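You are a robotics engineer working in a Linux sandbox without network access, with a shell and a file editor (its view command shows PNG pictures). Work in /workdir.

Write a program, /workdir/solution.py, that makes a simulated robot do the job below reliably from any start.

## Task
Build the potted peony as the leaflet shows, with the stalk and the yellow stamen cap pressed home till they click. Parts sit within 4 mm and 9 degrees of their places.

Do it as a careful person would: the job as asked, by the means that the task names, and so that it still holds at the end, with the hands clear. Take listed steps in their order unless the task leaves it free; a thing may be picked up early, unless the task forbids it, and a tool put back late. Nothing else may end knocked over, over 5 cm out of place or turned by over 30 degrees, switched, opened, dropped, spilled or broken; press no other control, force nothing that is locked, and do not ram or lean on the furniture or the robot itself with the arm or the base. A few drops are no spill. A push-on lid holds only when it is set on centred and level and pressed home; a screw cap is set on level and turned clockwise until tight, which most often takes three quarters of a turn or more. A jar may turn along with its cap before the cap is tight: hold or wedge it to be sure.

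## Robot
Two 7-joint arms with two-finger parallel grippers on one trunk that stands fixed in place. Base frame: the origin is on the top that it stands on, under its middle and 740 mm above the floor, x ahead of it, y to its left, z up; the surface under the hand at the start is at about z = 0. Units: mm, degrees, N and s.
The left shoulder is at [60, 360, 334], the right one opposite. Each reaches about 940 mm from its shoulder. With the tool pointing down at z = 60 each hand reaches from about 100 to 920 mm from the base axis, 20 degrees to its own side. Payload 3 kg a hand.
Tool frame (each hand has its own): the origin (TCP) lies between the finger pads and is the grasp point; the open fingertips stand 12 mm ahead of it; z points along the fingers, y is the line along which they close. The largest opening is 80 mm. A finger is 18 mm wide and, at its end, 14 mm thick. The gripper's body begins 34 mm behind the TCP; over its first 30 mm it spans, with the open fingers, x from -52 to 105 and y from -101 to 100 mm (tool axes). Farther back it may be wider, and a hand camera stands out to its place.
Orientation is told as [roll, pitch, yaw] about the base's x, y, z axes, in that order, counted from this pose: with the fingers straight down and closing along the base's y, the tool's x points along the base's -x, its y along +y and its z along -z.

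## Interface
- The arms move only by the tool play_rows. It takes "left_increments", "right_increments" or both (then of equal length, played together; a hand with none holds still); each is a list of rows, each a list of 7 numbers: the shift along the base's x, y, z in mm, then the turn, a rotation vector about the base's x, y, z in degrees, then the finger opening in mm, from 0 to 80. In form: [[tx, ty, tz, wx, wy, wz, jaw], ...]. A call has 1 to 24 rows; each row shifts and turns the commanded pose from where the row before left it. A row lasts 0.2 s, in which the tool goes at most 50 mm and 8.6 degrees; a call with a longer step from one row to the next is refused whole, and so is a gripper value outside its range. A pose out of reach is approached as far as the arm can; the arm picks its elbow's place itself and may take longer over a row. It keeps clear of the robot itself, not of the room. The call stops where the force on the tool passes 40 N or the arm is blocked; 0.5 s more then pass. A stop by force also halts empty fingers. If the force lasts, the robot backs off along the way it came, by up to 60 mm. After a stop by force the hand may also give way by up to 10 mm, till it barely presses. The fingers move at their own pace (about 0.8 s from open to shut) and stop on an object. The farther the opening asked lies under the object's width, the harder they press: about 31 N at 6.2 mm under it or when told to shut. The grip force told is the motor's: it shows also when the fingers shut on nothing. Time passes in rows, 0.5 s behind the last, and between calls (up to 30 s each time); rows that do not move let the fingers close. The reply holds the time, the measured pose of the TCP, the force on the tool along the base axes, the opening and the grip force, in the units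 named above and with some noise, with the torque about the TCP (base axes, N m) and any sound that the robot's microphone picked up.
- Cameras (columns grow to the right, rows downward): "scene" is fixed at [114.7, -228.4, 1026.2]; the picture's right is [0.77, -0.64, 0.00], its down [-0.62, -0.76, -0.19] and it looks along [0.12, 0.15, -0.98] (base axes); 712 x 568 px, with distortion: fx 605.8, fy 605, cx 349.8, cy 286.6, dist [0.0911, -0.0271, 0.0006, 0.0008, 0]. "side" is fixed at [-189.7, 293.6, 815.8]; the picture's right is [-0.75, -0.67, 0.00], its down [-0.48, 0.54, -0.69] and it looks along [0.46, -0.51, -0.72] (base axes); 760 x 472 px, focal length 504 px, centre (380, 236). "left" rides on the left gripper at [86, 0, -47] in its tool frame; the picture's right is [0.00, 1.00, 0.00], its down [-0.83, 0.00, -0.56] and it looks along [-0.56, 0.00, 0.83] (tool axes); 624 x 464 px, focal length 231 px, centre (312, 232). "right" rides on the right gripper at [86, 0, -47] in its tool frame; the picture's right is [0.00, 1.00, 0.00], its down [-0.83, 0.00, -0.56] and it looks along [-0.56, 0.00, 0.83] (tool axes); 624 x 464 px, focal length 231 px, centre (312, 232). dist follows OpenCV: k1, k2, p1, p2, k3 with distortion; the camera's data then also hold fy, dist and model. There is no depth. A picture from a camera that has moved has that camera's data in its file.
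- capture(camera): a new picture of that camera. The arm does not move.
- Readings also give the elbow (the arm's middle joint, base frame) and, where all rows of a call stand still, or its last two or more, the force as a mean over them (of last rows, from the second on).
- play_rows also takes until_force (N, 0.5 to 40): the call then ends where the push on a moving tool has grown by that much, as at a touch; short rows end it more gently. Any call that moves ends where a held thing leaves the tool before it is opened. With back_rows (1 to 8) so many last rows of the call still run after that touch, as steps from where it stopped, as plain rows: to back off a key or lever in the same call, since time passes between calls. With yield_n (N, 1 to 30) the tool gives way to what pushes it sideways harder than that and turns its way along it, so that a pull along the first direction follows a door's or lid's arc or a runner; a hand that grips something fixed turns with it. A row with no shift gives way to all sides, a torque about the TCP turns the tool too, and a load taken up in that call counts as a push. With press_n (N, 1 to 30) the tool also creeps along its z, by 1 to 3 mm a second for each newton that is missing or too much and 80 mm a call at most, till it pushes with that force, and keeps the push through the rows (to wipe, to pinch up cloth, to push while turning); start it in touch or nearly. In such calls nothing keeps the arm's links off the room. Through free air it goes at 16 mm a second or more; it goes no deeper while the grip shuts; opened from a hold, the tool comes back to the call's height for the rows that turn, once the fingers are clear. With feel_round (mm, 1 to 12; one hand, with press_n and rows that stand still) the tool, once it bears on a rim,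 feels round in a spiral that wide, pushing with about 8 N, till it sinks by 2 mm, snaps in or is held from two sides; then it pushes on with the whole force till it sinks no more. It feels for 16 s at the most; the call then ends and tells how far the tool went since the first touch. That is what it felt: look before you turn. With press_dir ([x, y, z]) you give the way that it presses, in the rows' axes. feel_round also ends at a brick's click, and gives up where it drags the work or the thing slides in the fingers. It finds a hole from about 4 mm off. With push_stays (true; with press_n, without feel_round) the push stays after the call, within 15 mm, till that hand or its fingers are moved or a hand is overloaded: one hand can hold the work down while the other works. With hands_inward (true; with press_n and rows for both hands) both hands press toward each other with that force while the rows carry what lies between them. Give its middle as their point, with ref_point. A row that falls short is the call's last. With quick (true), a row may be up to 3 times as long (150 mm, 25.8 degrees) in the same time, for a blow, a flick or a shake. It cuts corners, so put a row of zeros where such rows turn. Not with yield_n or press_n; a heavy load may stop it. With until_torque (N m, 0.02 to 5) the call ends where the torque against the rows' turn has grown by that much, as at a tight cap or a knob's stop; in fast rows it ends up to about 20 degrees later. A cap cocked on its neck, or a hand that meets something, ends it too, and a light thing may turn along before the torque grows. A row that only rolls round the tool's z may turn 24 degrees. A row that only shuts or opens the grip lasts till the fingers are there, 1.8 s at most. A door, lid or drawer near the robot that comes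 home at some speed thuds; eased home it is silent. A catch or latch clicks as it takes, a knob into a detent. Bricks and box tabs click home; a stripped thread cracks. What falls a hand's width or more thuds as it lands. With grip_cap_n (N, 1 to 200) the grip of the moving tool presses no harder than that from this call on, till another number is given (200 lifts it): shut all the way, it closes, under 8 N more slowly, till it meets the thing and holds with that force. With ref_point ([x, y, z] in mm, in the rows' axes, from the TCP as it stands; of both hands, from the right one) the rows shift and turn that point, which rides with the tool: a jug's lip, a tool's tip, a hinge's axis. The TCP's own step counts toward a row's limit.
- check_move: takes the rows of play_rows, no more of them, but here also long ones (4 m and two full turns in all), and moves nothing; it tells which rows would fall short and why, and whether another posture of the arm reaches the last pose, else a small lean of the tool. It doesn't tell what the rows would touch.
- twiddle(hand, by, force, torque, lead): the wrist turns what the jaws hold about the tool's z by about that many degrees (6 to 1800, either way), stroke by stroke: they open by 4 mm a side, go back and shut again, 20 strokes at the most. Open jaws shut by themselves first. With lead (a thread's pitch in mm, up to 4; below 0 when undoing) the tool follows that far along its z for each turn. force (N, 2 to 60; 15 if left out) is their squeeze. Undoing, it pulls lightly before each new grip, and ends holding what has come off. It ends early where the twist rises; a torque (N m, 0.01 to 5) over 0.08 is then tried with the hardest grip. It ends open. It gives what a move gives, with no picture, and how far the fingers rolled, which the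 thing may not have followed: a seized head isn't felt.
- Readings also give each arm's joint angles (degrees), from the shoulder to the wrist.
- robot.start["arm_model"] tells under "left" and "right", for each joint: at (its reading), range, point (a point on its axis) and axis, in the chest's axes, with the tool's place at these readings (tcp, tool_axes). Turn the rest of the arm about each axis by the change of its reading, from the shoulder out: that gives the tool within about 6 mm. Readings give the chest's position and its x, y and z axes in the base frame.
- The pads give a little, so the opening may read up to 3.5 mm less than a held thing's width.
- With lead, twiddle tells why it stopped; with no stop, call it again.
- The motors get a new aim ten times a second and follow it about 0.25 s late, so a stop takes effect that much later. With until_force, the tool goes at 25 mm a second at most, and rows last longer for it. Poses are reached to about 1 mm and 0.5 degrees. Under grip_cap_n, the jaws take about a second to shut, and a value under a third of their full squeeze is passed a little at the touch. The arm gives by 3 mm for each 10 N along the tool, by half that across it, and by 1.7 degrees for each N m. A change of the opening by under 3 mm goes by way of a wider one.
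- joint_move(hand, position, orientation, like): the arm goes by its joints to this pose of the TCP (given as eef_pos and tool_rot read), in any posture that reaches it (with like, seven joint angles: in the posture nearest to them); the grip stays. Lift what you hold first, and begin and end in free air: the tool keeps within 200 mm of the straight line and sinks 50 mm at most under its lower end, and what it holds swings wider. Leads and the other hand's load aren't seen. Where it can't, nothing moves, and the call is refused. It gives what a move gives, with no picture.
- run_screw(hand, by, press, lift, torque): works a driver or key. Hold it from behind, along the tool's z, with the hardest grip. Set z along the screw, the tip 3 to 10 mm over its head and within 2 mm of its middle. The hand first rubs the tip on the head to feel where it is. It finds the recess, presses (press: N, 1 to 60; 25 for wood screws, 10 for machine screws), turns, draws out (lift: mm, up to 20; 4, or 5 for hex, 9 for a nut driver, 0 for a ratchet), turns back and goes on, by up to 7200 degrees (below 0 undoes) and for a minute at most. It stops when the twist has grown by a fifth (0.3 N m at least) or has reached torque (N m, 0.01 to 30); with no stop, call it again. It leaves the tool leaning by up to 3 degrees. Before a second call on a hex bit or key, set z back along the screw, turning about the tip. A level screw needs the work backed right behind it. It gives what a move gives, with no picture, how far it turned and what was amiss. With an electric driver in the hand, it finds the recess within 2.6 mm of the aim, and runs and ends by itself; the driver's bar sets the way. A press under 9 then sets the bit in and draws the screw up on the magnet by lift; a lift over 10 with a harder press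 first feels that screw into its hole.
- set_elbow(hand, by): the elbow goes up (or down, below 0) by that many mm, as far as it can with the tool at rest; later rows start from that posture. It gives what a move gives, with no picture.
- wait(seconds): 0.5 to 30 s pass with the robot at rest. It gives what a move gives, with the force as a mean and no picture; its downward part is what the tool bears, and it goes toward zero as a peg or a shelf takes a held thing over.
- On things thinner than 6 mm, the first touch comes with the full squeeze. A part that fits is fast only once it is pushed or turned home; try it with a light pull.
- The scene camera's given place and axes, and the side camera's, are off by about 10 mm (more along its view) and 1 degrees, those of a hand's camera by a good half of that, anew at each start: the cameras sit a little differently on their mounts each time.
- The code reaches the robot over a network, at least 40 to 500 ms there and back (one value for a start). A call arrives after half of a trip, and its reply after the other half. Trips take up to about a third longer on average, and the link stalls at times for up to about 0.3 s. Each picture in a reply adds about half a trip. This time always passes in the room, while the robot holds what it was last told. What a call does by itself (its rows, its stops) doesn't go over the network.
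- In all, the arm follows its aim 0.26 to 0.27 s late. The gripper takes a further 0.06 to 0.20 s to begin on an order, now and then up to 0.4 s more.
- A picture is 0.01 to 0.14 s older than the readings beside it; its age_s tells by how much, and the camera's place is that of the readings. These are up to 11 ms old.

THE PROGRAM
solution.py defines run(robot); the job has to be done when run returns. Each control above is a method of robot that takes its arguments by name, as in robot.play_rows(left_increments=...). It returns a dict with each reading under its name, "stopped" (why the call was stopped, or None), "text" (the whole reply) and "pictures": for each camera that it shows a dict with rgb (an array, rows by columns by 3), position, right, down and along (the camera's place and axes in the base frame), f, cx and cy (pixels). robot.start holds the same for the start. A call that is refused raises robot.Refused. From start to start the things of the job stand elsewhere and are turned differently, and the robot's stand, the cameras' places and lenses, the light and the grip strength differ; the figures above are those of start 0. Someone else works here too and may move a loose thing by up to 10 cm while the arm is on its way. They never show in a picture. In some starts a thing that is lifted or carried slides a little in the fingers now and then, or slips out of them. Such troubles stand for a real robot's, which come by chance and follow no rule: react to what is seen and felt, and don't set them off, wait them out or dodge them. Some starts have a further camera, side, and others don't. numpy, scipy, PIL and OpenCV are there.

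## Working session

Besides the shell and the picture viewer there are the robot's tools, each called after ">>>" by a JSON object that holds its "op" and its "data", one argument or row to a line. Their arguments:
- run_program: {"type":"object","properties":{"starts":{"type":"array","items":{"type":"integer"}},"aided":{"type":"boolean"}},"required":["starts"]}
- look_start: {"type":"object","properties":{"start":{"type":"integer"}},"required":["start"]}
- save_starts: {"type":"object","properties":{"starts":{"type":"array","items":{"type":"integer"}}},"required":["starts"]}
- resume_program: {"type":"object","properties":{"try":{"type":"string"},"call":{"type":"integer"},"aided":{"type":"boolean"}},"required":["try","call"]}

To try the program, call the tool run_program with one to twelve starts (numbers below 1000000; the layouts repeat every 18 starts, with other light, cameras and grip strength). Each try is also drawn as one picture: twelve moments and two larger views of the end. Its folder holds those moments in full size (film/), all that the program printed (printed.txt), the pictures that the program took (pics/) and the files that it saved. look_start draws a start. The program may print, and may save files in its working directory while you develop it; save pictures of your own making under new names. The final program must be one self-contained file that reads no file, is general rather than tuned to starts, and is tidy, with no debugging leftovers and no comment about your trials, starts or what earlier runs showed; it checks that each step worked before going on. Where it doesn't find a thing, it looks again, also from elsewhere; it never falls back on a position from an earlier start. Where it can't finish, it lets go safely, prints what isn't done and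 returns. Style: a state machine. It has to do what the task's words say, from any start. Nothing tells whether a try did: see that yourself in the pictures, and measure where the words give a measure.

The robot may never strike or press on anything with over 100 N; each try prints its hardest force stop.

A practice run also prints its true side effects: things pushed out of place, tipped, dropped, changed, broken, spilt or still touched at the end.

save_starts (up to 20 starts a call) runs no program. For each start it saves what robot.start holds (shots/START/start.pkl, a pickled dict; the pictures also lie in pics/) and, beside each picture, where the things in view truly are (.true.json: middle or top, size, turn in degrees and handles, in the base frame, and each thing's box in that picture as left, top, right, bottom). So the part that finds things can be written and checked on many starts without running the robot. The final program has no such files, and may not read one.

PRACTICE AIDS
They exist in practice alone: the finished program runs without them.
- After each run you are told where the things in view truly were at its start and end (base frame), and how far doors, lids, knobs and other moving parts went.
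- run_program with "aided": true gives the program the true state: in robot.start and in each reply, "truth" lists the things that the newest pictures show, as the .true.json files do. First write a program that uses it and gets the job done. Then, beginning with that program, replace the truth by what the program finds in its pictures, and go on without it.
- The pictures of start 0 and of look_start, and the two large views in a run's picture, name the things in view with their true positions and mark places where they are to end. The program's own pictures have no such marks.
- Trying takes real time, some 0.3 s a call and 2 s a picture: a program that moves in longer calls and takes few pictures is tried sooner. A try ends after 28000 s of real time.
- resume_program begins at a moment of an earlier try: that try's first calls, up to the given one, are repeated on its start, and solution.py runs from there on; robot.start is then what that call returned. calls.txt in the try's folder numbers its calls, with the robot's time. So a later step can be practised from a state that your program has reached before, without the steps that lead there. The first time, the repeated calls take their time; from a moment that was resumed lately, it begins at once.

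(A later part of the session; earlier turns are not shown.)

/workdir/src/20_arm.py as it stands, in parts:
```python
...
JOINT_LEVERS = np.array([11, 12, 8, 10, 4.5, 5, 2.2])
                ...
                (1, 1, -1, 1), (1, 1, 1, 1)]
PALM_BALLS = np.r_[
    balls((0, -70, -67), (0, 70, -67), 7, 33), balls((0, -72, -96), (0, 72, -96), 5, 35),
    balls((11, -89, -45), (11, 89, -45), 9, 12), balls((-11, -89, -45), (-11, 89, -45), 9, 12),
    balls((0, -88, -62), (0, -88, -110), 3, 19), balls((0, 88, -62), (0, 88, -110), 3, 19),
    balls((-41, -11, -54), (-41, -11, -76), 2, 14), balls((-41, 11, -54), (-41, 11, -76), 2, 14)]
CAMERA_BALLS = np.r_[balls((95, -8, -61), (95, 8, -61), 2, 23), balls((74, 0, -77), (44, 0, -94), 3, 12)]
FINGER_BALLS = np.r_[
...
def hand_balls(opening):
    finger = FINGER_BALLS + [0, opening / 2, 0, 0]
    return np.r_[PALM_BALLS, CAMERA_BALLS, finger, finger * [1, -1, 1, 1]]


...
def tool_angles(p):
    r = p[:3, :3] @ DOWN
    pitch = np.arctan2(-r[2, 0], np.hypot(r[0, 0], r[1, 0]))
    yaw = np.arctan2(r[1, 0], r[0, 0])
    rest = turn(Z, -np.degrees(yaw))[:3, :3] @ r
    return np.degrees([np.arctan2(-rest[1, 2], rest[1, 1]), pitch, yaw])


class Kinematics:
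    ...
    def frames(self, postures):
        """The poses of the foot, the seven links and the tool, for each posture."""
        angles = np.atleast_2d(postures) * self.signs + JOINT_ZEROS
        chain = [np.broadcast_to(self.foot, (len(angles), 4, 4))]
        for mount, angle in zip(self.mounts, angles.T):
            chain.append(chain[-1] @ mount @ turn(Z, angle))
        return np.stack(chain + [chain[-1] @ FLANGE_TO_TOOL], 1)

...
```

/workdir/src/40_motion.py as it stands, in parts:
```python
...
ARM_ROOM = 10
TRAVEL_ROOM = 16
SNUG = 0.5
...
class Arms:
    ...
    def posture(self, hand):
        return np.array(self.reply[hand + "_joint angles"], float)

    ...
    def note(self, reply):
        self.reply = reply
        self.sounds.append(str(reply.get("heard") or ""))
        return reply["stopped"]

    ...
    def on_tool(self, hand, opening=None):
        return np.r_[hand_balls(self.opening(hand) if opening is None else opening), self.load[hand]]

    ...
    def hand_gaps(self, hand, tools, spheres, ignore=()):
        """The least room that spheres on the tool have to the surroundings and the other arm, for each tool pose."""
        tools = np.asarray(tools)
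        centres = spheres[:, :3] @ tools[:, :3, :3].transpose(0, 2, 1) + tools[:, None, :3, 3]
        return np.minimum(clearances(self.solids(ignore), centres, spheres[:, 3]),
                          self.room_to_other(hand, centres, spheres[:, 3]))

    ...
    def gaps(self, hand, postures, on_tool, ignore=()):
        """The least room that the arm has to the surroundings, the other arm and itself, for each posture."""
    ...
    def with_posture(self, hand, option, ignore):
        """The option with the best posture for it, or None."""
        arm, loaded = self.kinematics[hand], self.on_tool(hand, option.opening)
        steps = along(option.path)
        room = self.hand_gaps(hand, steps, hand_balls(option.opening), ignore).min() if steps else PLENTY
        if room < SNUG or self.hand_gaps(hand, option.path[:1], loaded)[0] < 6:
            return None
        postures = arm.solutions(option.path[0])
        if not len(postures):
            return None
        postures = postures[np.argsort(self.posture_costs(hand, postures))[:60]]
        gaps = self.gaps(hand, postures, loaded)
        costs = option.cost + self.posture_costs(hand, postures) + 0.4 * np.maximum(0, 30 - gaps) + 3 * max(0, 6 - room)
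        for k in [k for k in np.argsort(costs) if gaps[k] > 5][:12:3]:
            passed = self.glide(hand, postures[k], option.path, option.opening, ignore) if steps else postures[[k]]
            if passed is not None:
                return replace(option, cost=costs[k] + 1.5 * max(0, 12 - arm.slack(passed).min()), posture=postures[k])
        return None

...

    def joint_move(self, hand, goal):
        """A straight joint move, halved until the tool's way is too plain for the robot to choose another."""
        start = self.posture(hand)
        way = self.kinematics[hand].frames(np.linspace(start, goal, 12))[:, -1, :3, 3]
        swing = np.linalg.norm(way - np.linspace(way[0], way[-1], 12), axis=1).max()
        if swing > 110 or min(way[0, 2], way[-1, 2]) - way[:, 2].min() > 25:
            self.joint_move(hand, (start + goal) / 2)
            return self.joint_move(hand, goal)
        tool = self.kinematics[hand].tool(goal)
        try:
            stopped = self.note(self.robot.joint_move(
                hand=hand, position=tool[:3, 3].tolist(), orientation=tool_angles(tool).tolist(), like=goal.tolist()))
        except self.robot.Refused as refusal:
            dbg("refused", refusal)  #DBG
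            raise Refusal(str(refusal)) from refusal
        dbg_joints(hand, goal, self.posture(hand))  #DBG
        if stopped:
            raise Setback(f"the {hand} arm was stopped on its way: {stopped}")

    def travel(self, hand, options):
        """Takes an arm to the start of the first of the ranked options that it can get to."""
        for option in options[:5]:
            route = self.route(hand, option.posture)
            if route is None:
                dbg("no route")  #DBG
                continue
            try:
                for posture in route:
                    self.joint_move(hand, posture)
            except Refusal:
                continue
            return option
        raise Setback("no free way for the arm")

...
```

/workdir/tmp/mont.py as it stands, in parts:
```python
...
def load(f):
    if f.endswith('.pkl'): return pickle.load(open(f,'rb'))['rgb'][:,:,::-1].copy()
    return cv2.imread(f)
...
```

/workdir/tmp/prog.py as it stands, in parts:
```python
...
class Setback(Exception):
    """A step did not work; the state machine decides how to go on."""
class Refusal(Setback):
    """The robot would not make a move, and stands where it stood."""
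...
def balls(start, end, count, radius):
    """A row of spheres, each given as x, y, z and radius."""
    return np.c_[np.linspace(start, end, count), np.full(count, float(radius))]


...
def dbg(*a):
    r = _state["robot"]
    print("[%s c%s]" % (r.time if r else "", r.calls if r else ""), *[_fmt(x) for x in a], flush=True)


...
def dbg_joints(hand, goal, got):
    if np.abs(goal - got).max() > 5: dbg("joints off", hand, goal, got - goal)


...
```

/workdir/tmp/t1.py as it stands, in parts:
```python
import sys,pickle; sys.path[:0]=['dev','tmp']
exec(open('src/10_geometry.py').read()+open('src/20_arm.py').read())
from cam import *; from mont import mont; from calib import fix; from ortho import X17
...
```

```bash
cd /workdir; cp -r src tmp/src_012; python3 - <<'E'
import re
def sub(f,a,b,n=1):
    s=open(f).read(); assert s.count(a)>=1,(f,a); open(f,'w').write(s.replace(a,b) if n==0 else s.replace(a,b,n))
def cut(f,a,b,new):
    s=open(f).read(); i=s.index(a); j=s.index(b,i); open(f,'w').write(s[:i]+new+s[j:])
f='src/20_arm.py'
cut(f,'PALM_BALLS = np.r_[','CAMERA_BALLS','''PALM_BALLS = np.r_[
    balls((-10, -62, -76), (-10, 62, -76), 6, 42), balls((-10, -89, -46), (-10, 89, -46), 9, 12),
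    balls((-42, -90, -44), (-42, 90, -44), 12, 12), balls((21, -90, -45), (21, 90, -45), 10, 12),
    balls((-33, -83, -85), (-33, 83, -85), 6, 20), balls((13, -83, -85), (13, 83, -85), 2, 20)]
''')
f='src/40_motion.py'
sub(f,'TRAVEL_ROOM = 16','TRAVEL_ROOM = 22\nVIEW_ROOM = 20')
sub(f,'''        return np.r_[hand_balls(self.opening(hand) if opening is None else opening), self.load[hand]]''',
'''        """Spheres for the hand on its way: with its load, and with no gap between the fingers."""
        opening = self.opening(hand) if opening is None else opening
        gap = [balls((0, -opening / 3, z), (0, opening / 3, z), 3, 12) for z in (0, -20)]
        return np.concatenate([hand_balls(opening), self.load[hand]] + gap)''')
sub(f,'''        if room < SNUG or self.hand_gaps(hand, option.path[:1], loaded)[0] < 6:''','''        need = 5 if steps else VIEW_ROOM
        if room < SNUG or self.hand_gaps(hand, option.path[:1], loaded)[0] < need:''')
sub(f,'''if gaps[k] > 5][:12:3]''','''if gaps[k] > min(need, 10)][:12:3]''')
cut(f,'    def joint_move(self, hand, goal):','    def travel(','''    def joint_move(self, hand, goal):
        """A straight joint move, in halves where the tool would swing wide or the robot finds it too long."""
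        start = self.posture(hand)
        way = self.kinematics[hand].frames(np.linspace(start, goal, 12))[:, -1, :3, 3]
        swing = np.linalg.norm(way - np.linspace(way[0], way[-1], 12), axis=1).max()
        if swing < 110 and min(way[0, 2], way[-1, 2]) - way[:, 2].min() < 25:
            try:
                return self.go_to_posture(hand, goal)
            except Refusal:
                if np.abs(goal - start) @ JOINT_LEVERS < 250:
                    raise
        self.joint_move(hand, (start + goal) / 2)
        self.joint_move(hand, goal)

    def go_to_posture(self, hand, goal):
        tool = self.kinematics[hand].tool(goal)
        try:
            stopped = self.note(self.robot.joint_move(
                hand=hand, position=tool[:3, 3].tolist(), orientation=tool_angles(tool).tolist(), like=goal.tolist()))
        except self.robot.Refused as refusal:
            dbg("refused", refusal)  #DBG
            raise Refusal(str(refusal)) from refusal
        dbg_joints(hand, goal, self.posture(hand))  #DBG
        if stopped:
            raise Setback(f"the {hand} arm was stopped on its way: {stopped}")

''')
E
python3 - <<'E'
import json,glob,numpy as np
for s in range(18):
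    tr=[]
    for g in sorted(glob.glob(f'/workdir/shots/{s}/pics/*.true.json')):
        t=json.load(open(g))
        for x in (t if isinstance(t,list) else t['things']):
            if not any(y['name']==x['name'] and y['centre']==x['centre'] for y in tr): tr.append(x)
    g=lambda n:[t for t in tr if t['name']==n]
    m=np.array(g('leaflet')[0]['centre'][:2])-[260,0] if g('leaflet') else None
    p=g('weighted pot')
    print(s,m,[t['centre'][:2] for t in g('peony board')],[(t['centre'],t['tilt'],(np.array([145,280])-np.abs(np.array(t['centre'][:2])-m)).min()) for t in p],[t['name'][:7]+str(t['tilt']) for t in tr if t['tilt']>4 and 'leaflet' not in t['name']],len([t for t in tr if 'shirt' not in t['name']]))
E
```

```text
Traceback (most recent call last):
  File "<stdin>", line 11, in <module>
KeyError: 'tilt'
```

```bash
cd /workdir; python3 - <<'E'
import json,glob,numpy as np
for s in range(18):
    tr=[]
    for g in sorted(glob.glob(f'/workdir/shots/{s}/pics/*.true.json')):
        t=json.load(open(g))
        for x in (t if isinstance(t,list) else t['things']):
            if not any(y['name']==x['name'] and y['centre']==x['centre'] for y in tr): tr.append(x)
    g=lambda n:[t for t in tr if t['name']==n]
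    m=np.array(g('leaflet')[0]['centre'][:2])-[260,0] if g('leaflet') else None
    p=g('weighted pot')
    print(s,m,[t['centre'][:2] for t in g('peony board')],[(t['centre'],t.get('tilt'),float((np.array([145,280])-np.abs(np.array(t['centre'][:2])-m)).min())) for t in p],[t['name'][:7]+str(t['tilt']) for t in tr if t.get('tilt',0)>4 and 'leaflet' not in t['name']],len([t for t in tr if 'shirt' not in t['name']]))
E
cat tmp/fake.py
```

```text
0 [315. -50.] [[315.0, -50.0]] [([264.0, -161.0, 41.0], 0, 94.0)] ['stem sl90', 'stamen 90'] 13
1 [315.  50.] [[315.0, 50.0]] [([254.0, 36.0, 41.0], 0, 84.0)] ['calyx31'] 13
2 [365.   0.] [] [([345.0, 0.0, 41.0], 0, 125.0)] ['medium 16'] 12
3 [365. 100.] [[365.0, 100.0]] [([311.0, 105.0, 41.0], 0, 91.0)] [] 13
4 [315.  50.] [] [([314.0, 43.0, 41.0], 0, 144.0)] [] 12
5 [368.  10.] [] [([446.0, -9.0, 41.0], 0, 67.0)] [] 12
6 [365. 100.] [[365.0, 100.0]] [([448.0, 93.0, 41.0], 0, 62.0)] [] 13
7 [365.   0.] [] [([213.0, -67.0, 40.0], 14, -7.0)] ['weighte14', 'small l8'] 12
8 [372. -38.] [] [([377.0, -30.0, 41.0], 0, 140.0)] [] 12
9 [365.   0.] [] [([345.0, 0.0, 41.0], 0, 125.0)] ['stamen 90'] 12
10 [365.   0.] [] [([196.0, 7.0, 38.0], 9, -24.0)] ['weighte9', 'stem sl90'] 12
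11 [365.   0.] [[365.0, 0.0]] [([329.0, -6.0, 41.0], 0, 109.0)] [] 13
12 [366. -91.] [[365.0, -100.0]] [([265.0, -97.0, 41.0], 0, 44.0)] ['small p36'] 13
13 [ 365. -100.] [[365.0, -100.0]] [([433.0, -122.0, 41.0], 0, 77.0)] [] 13
14 [365. -50.] [[365.0, -50.0]] [([294.0, 33.0, 41.0], 0, 74.0)] [] 13
15 [365.   0.] [] [([297.0, -67.0, 41.0], 0, 77.0)] ['small l11', 'stamen 90'] 12
16 [315.   0.] [] [([377.0, -3.0, 41.0], 0, 83.0)] [] 12
17 [365.   0.] [[365.0, 0.0]] [([345.0, 0.0, 41.0], 0, 125.0)] [] 13
"""kinematic stand-in for the robot, to catch plain bugs offline"""
import pickle,sys,json,glob,numpy as np
def make(P,s):
    class Fake:
        class Refused(Exception): pass
        def __init__(f):
            f.start=pickle.load(open(f'/workdir/shots/{s}/start.pkl','rb')); f.K={h:P['Kinematics'](h,f.start) for h in P['HANDS']}
            f.q={h:np.array(f.start[h+'_joint angles']) for h in P['HANDS']}; f.op={h:80 for h in P['HANDS']}; f.t=0
            tr=[]
            for g in glob.glob(f'/workdir/shots/{s}/pics/*.true.json'):
                t=json.load(open(g)); tr+=t if isinstance(t,list) else t['things']
            f.start['truth']=tr
        def reply(f):
            f.t+=1; o={'stopped':None,'time':f.t}
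            for h in f.q:
                T=f.K[h].tool(f.q[h]); o[h+'_eef_pos']=T[:3,3].tolist(); o[h+'_tool_rot']=P['tool_angles'](T).tolist(); o[h+'_joint angles']=f.q[h].tolist(); o[h+'_opening']=f.op[h]; o[h+'_force']=[0,0,0]
            return o
        def joint_move(f,hand,position,orientation,like): f.q[hand]=np.array(like); return f.reply()
        def play_rows(f,**k):
            for h in f.q:
                for r in k.get(h+'_increments',[]):
                    T=f.K[h].tool(f.q[h]); T=P['pose'](T[:3,3]+r[:3],P['Rotation'].from_rotvec(r[3:6],degrees=True).as_matrix()@T[:3,:3]); q=f.K[h].follow(f.q[h],[T]); f.op[h]=r[6]
                    if q is None: print('fake: rows fell short'); break
                    f.q[h]=q[0]
            return f.reply()
        def capture(f,camera):
            C=f.K[camera].tool(f.q[camera])@P['LENS']; p=dict(f.start['pictures'][camera]); p.update(position=C[:3,3],right=C[:3,0],down=C[:3,1],along=C[:3,2])
            return {'pictures':{camera:p},'truth':None}
    return Fake()
if __name__=='__main__':
    P={}; exec(open('/workdir/tmp/prog.py').read(),P); s=int(sys.argv[1]); f=make(P,s)
    print(P['LENS'].round(2))
    st=[t for t in f.start['truth'] if t['name']=='flower stalk'][0]['centre']
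    P['find_mat']=lambda p:P['pose']((st[0]-116,st[1]+251,0)); P['calibrate']=lambda p:dict.fromkeys(P['HANDS'],np.eye(4))
    P['_state']['robot']=P['Spy'](f,save=False); P['_run'](P['_state']['robot'])
```

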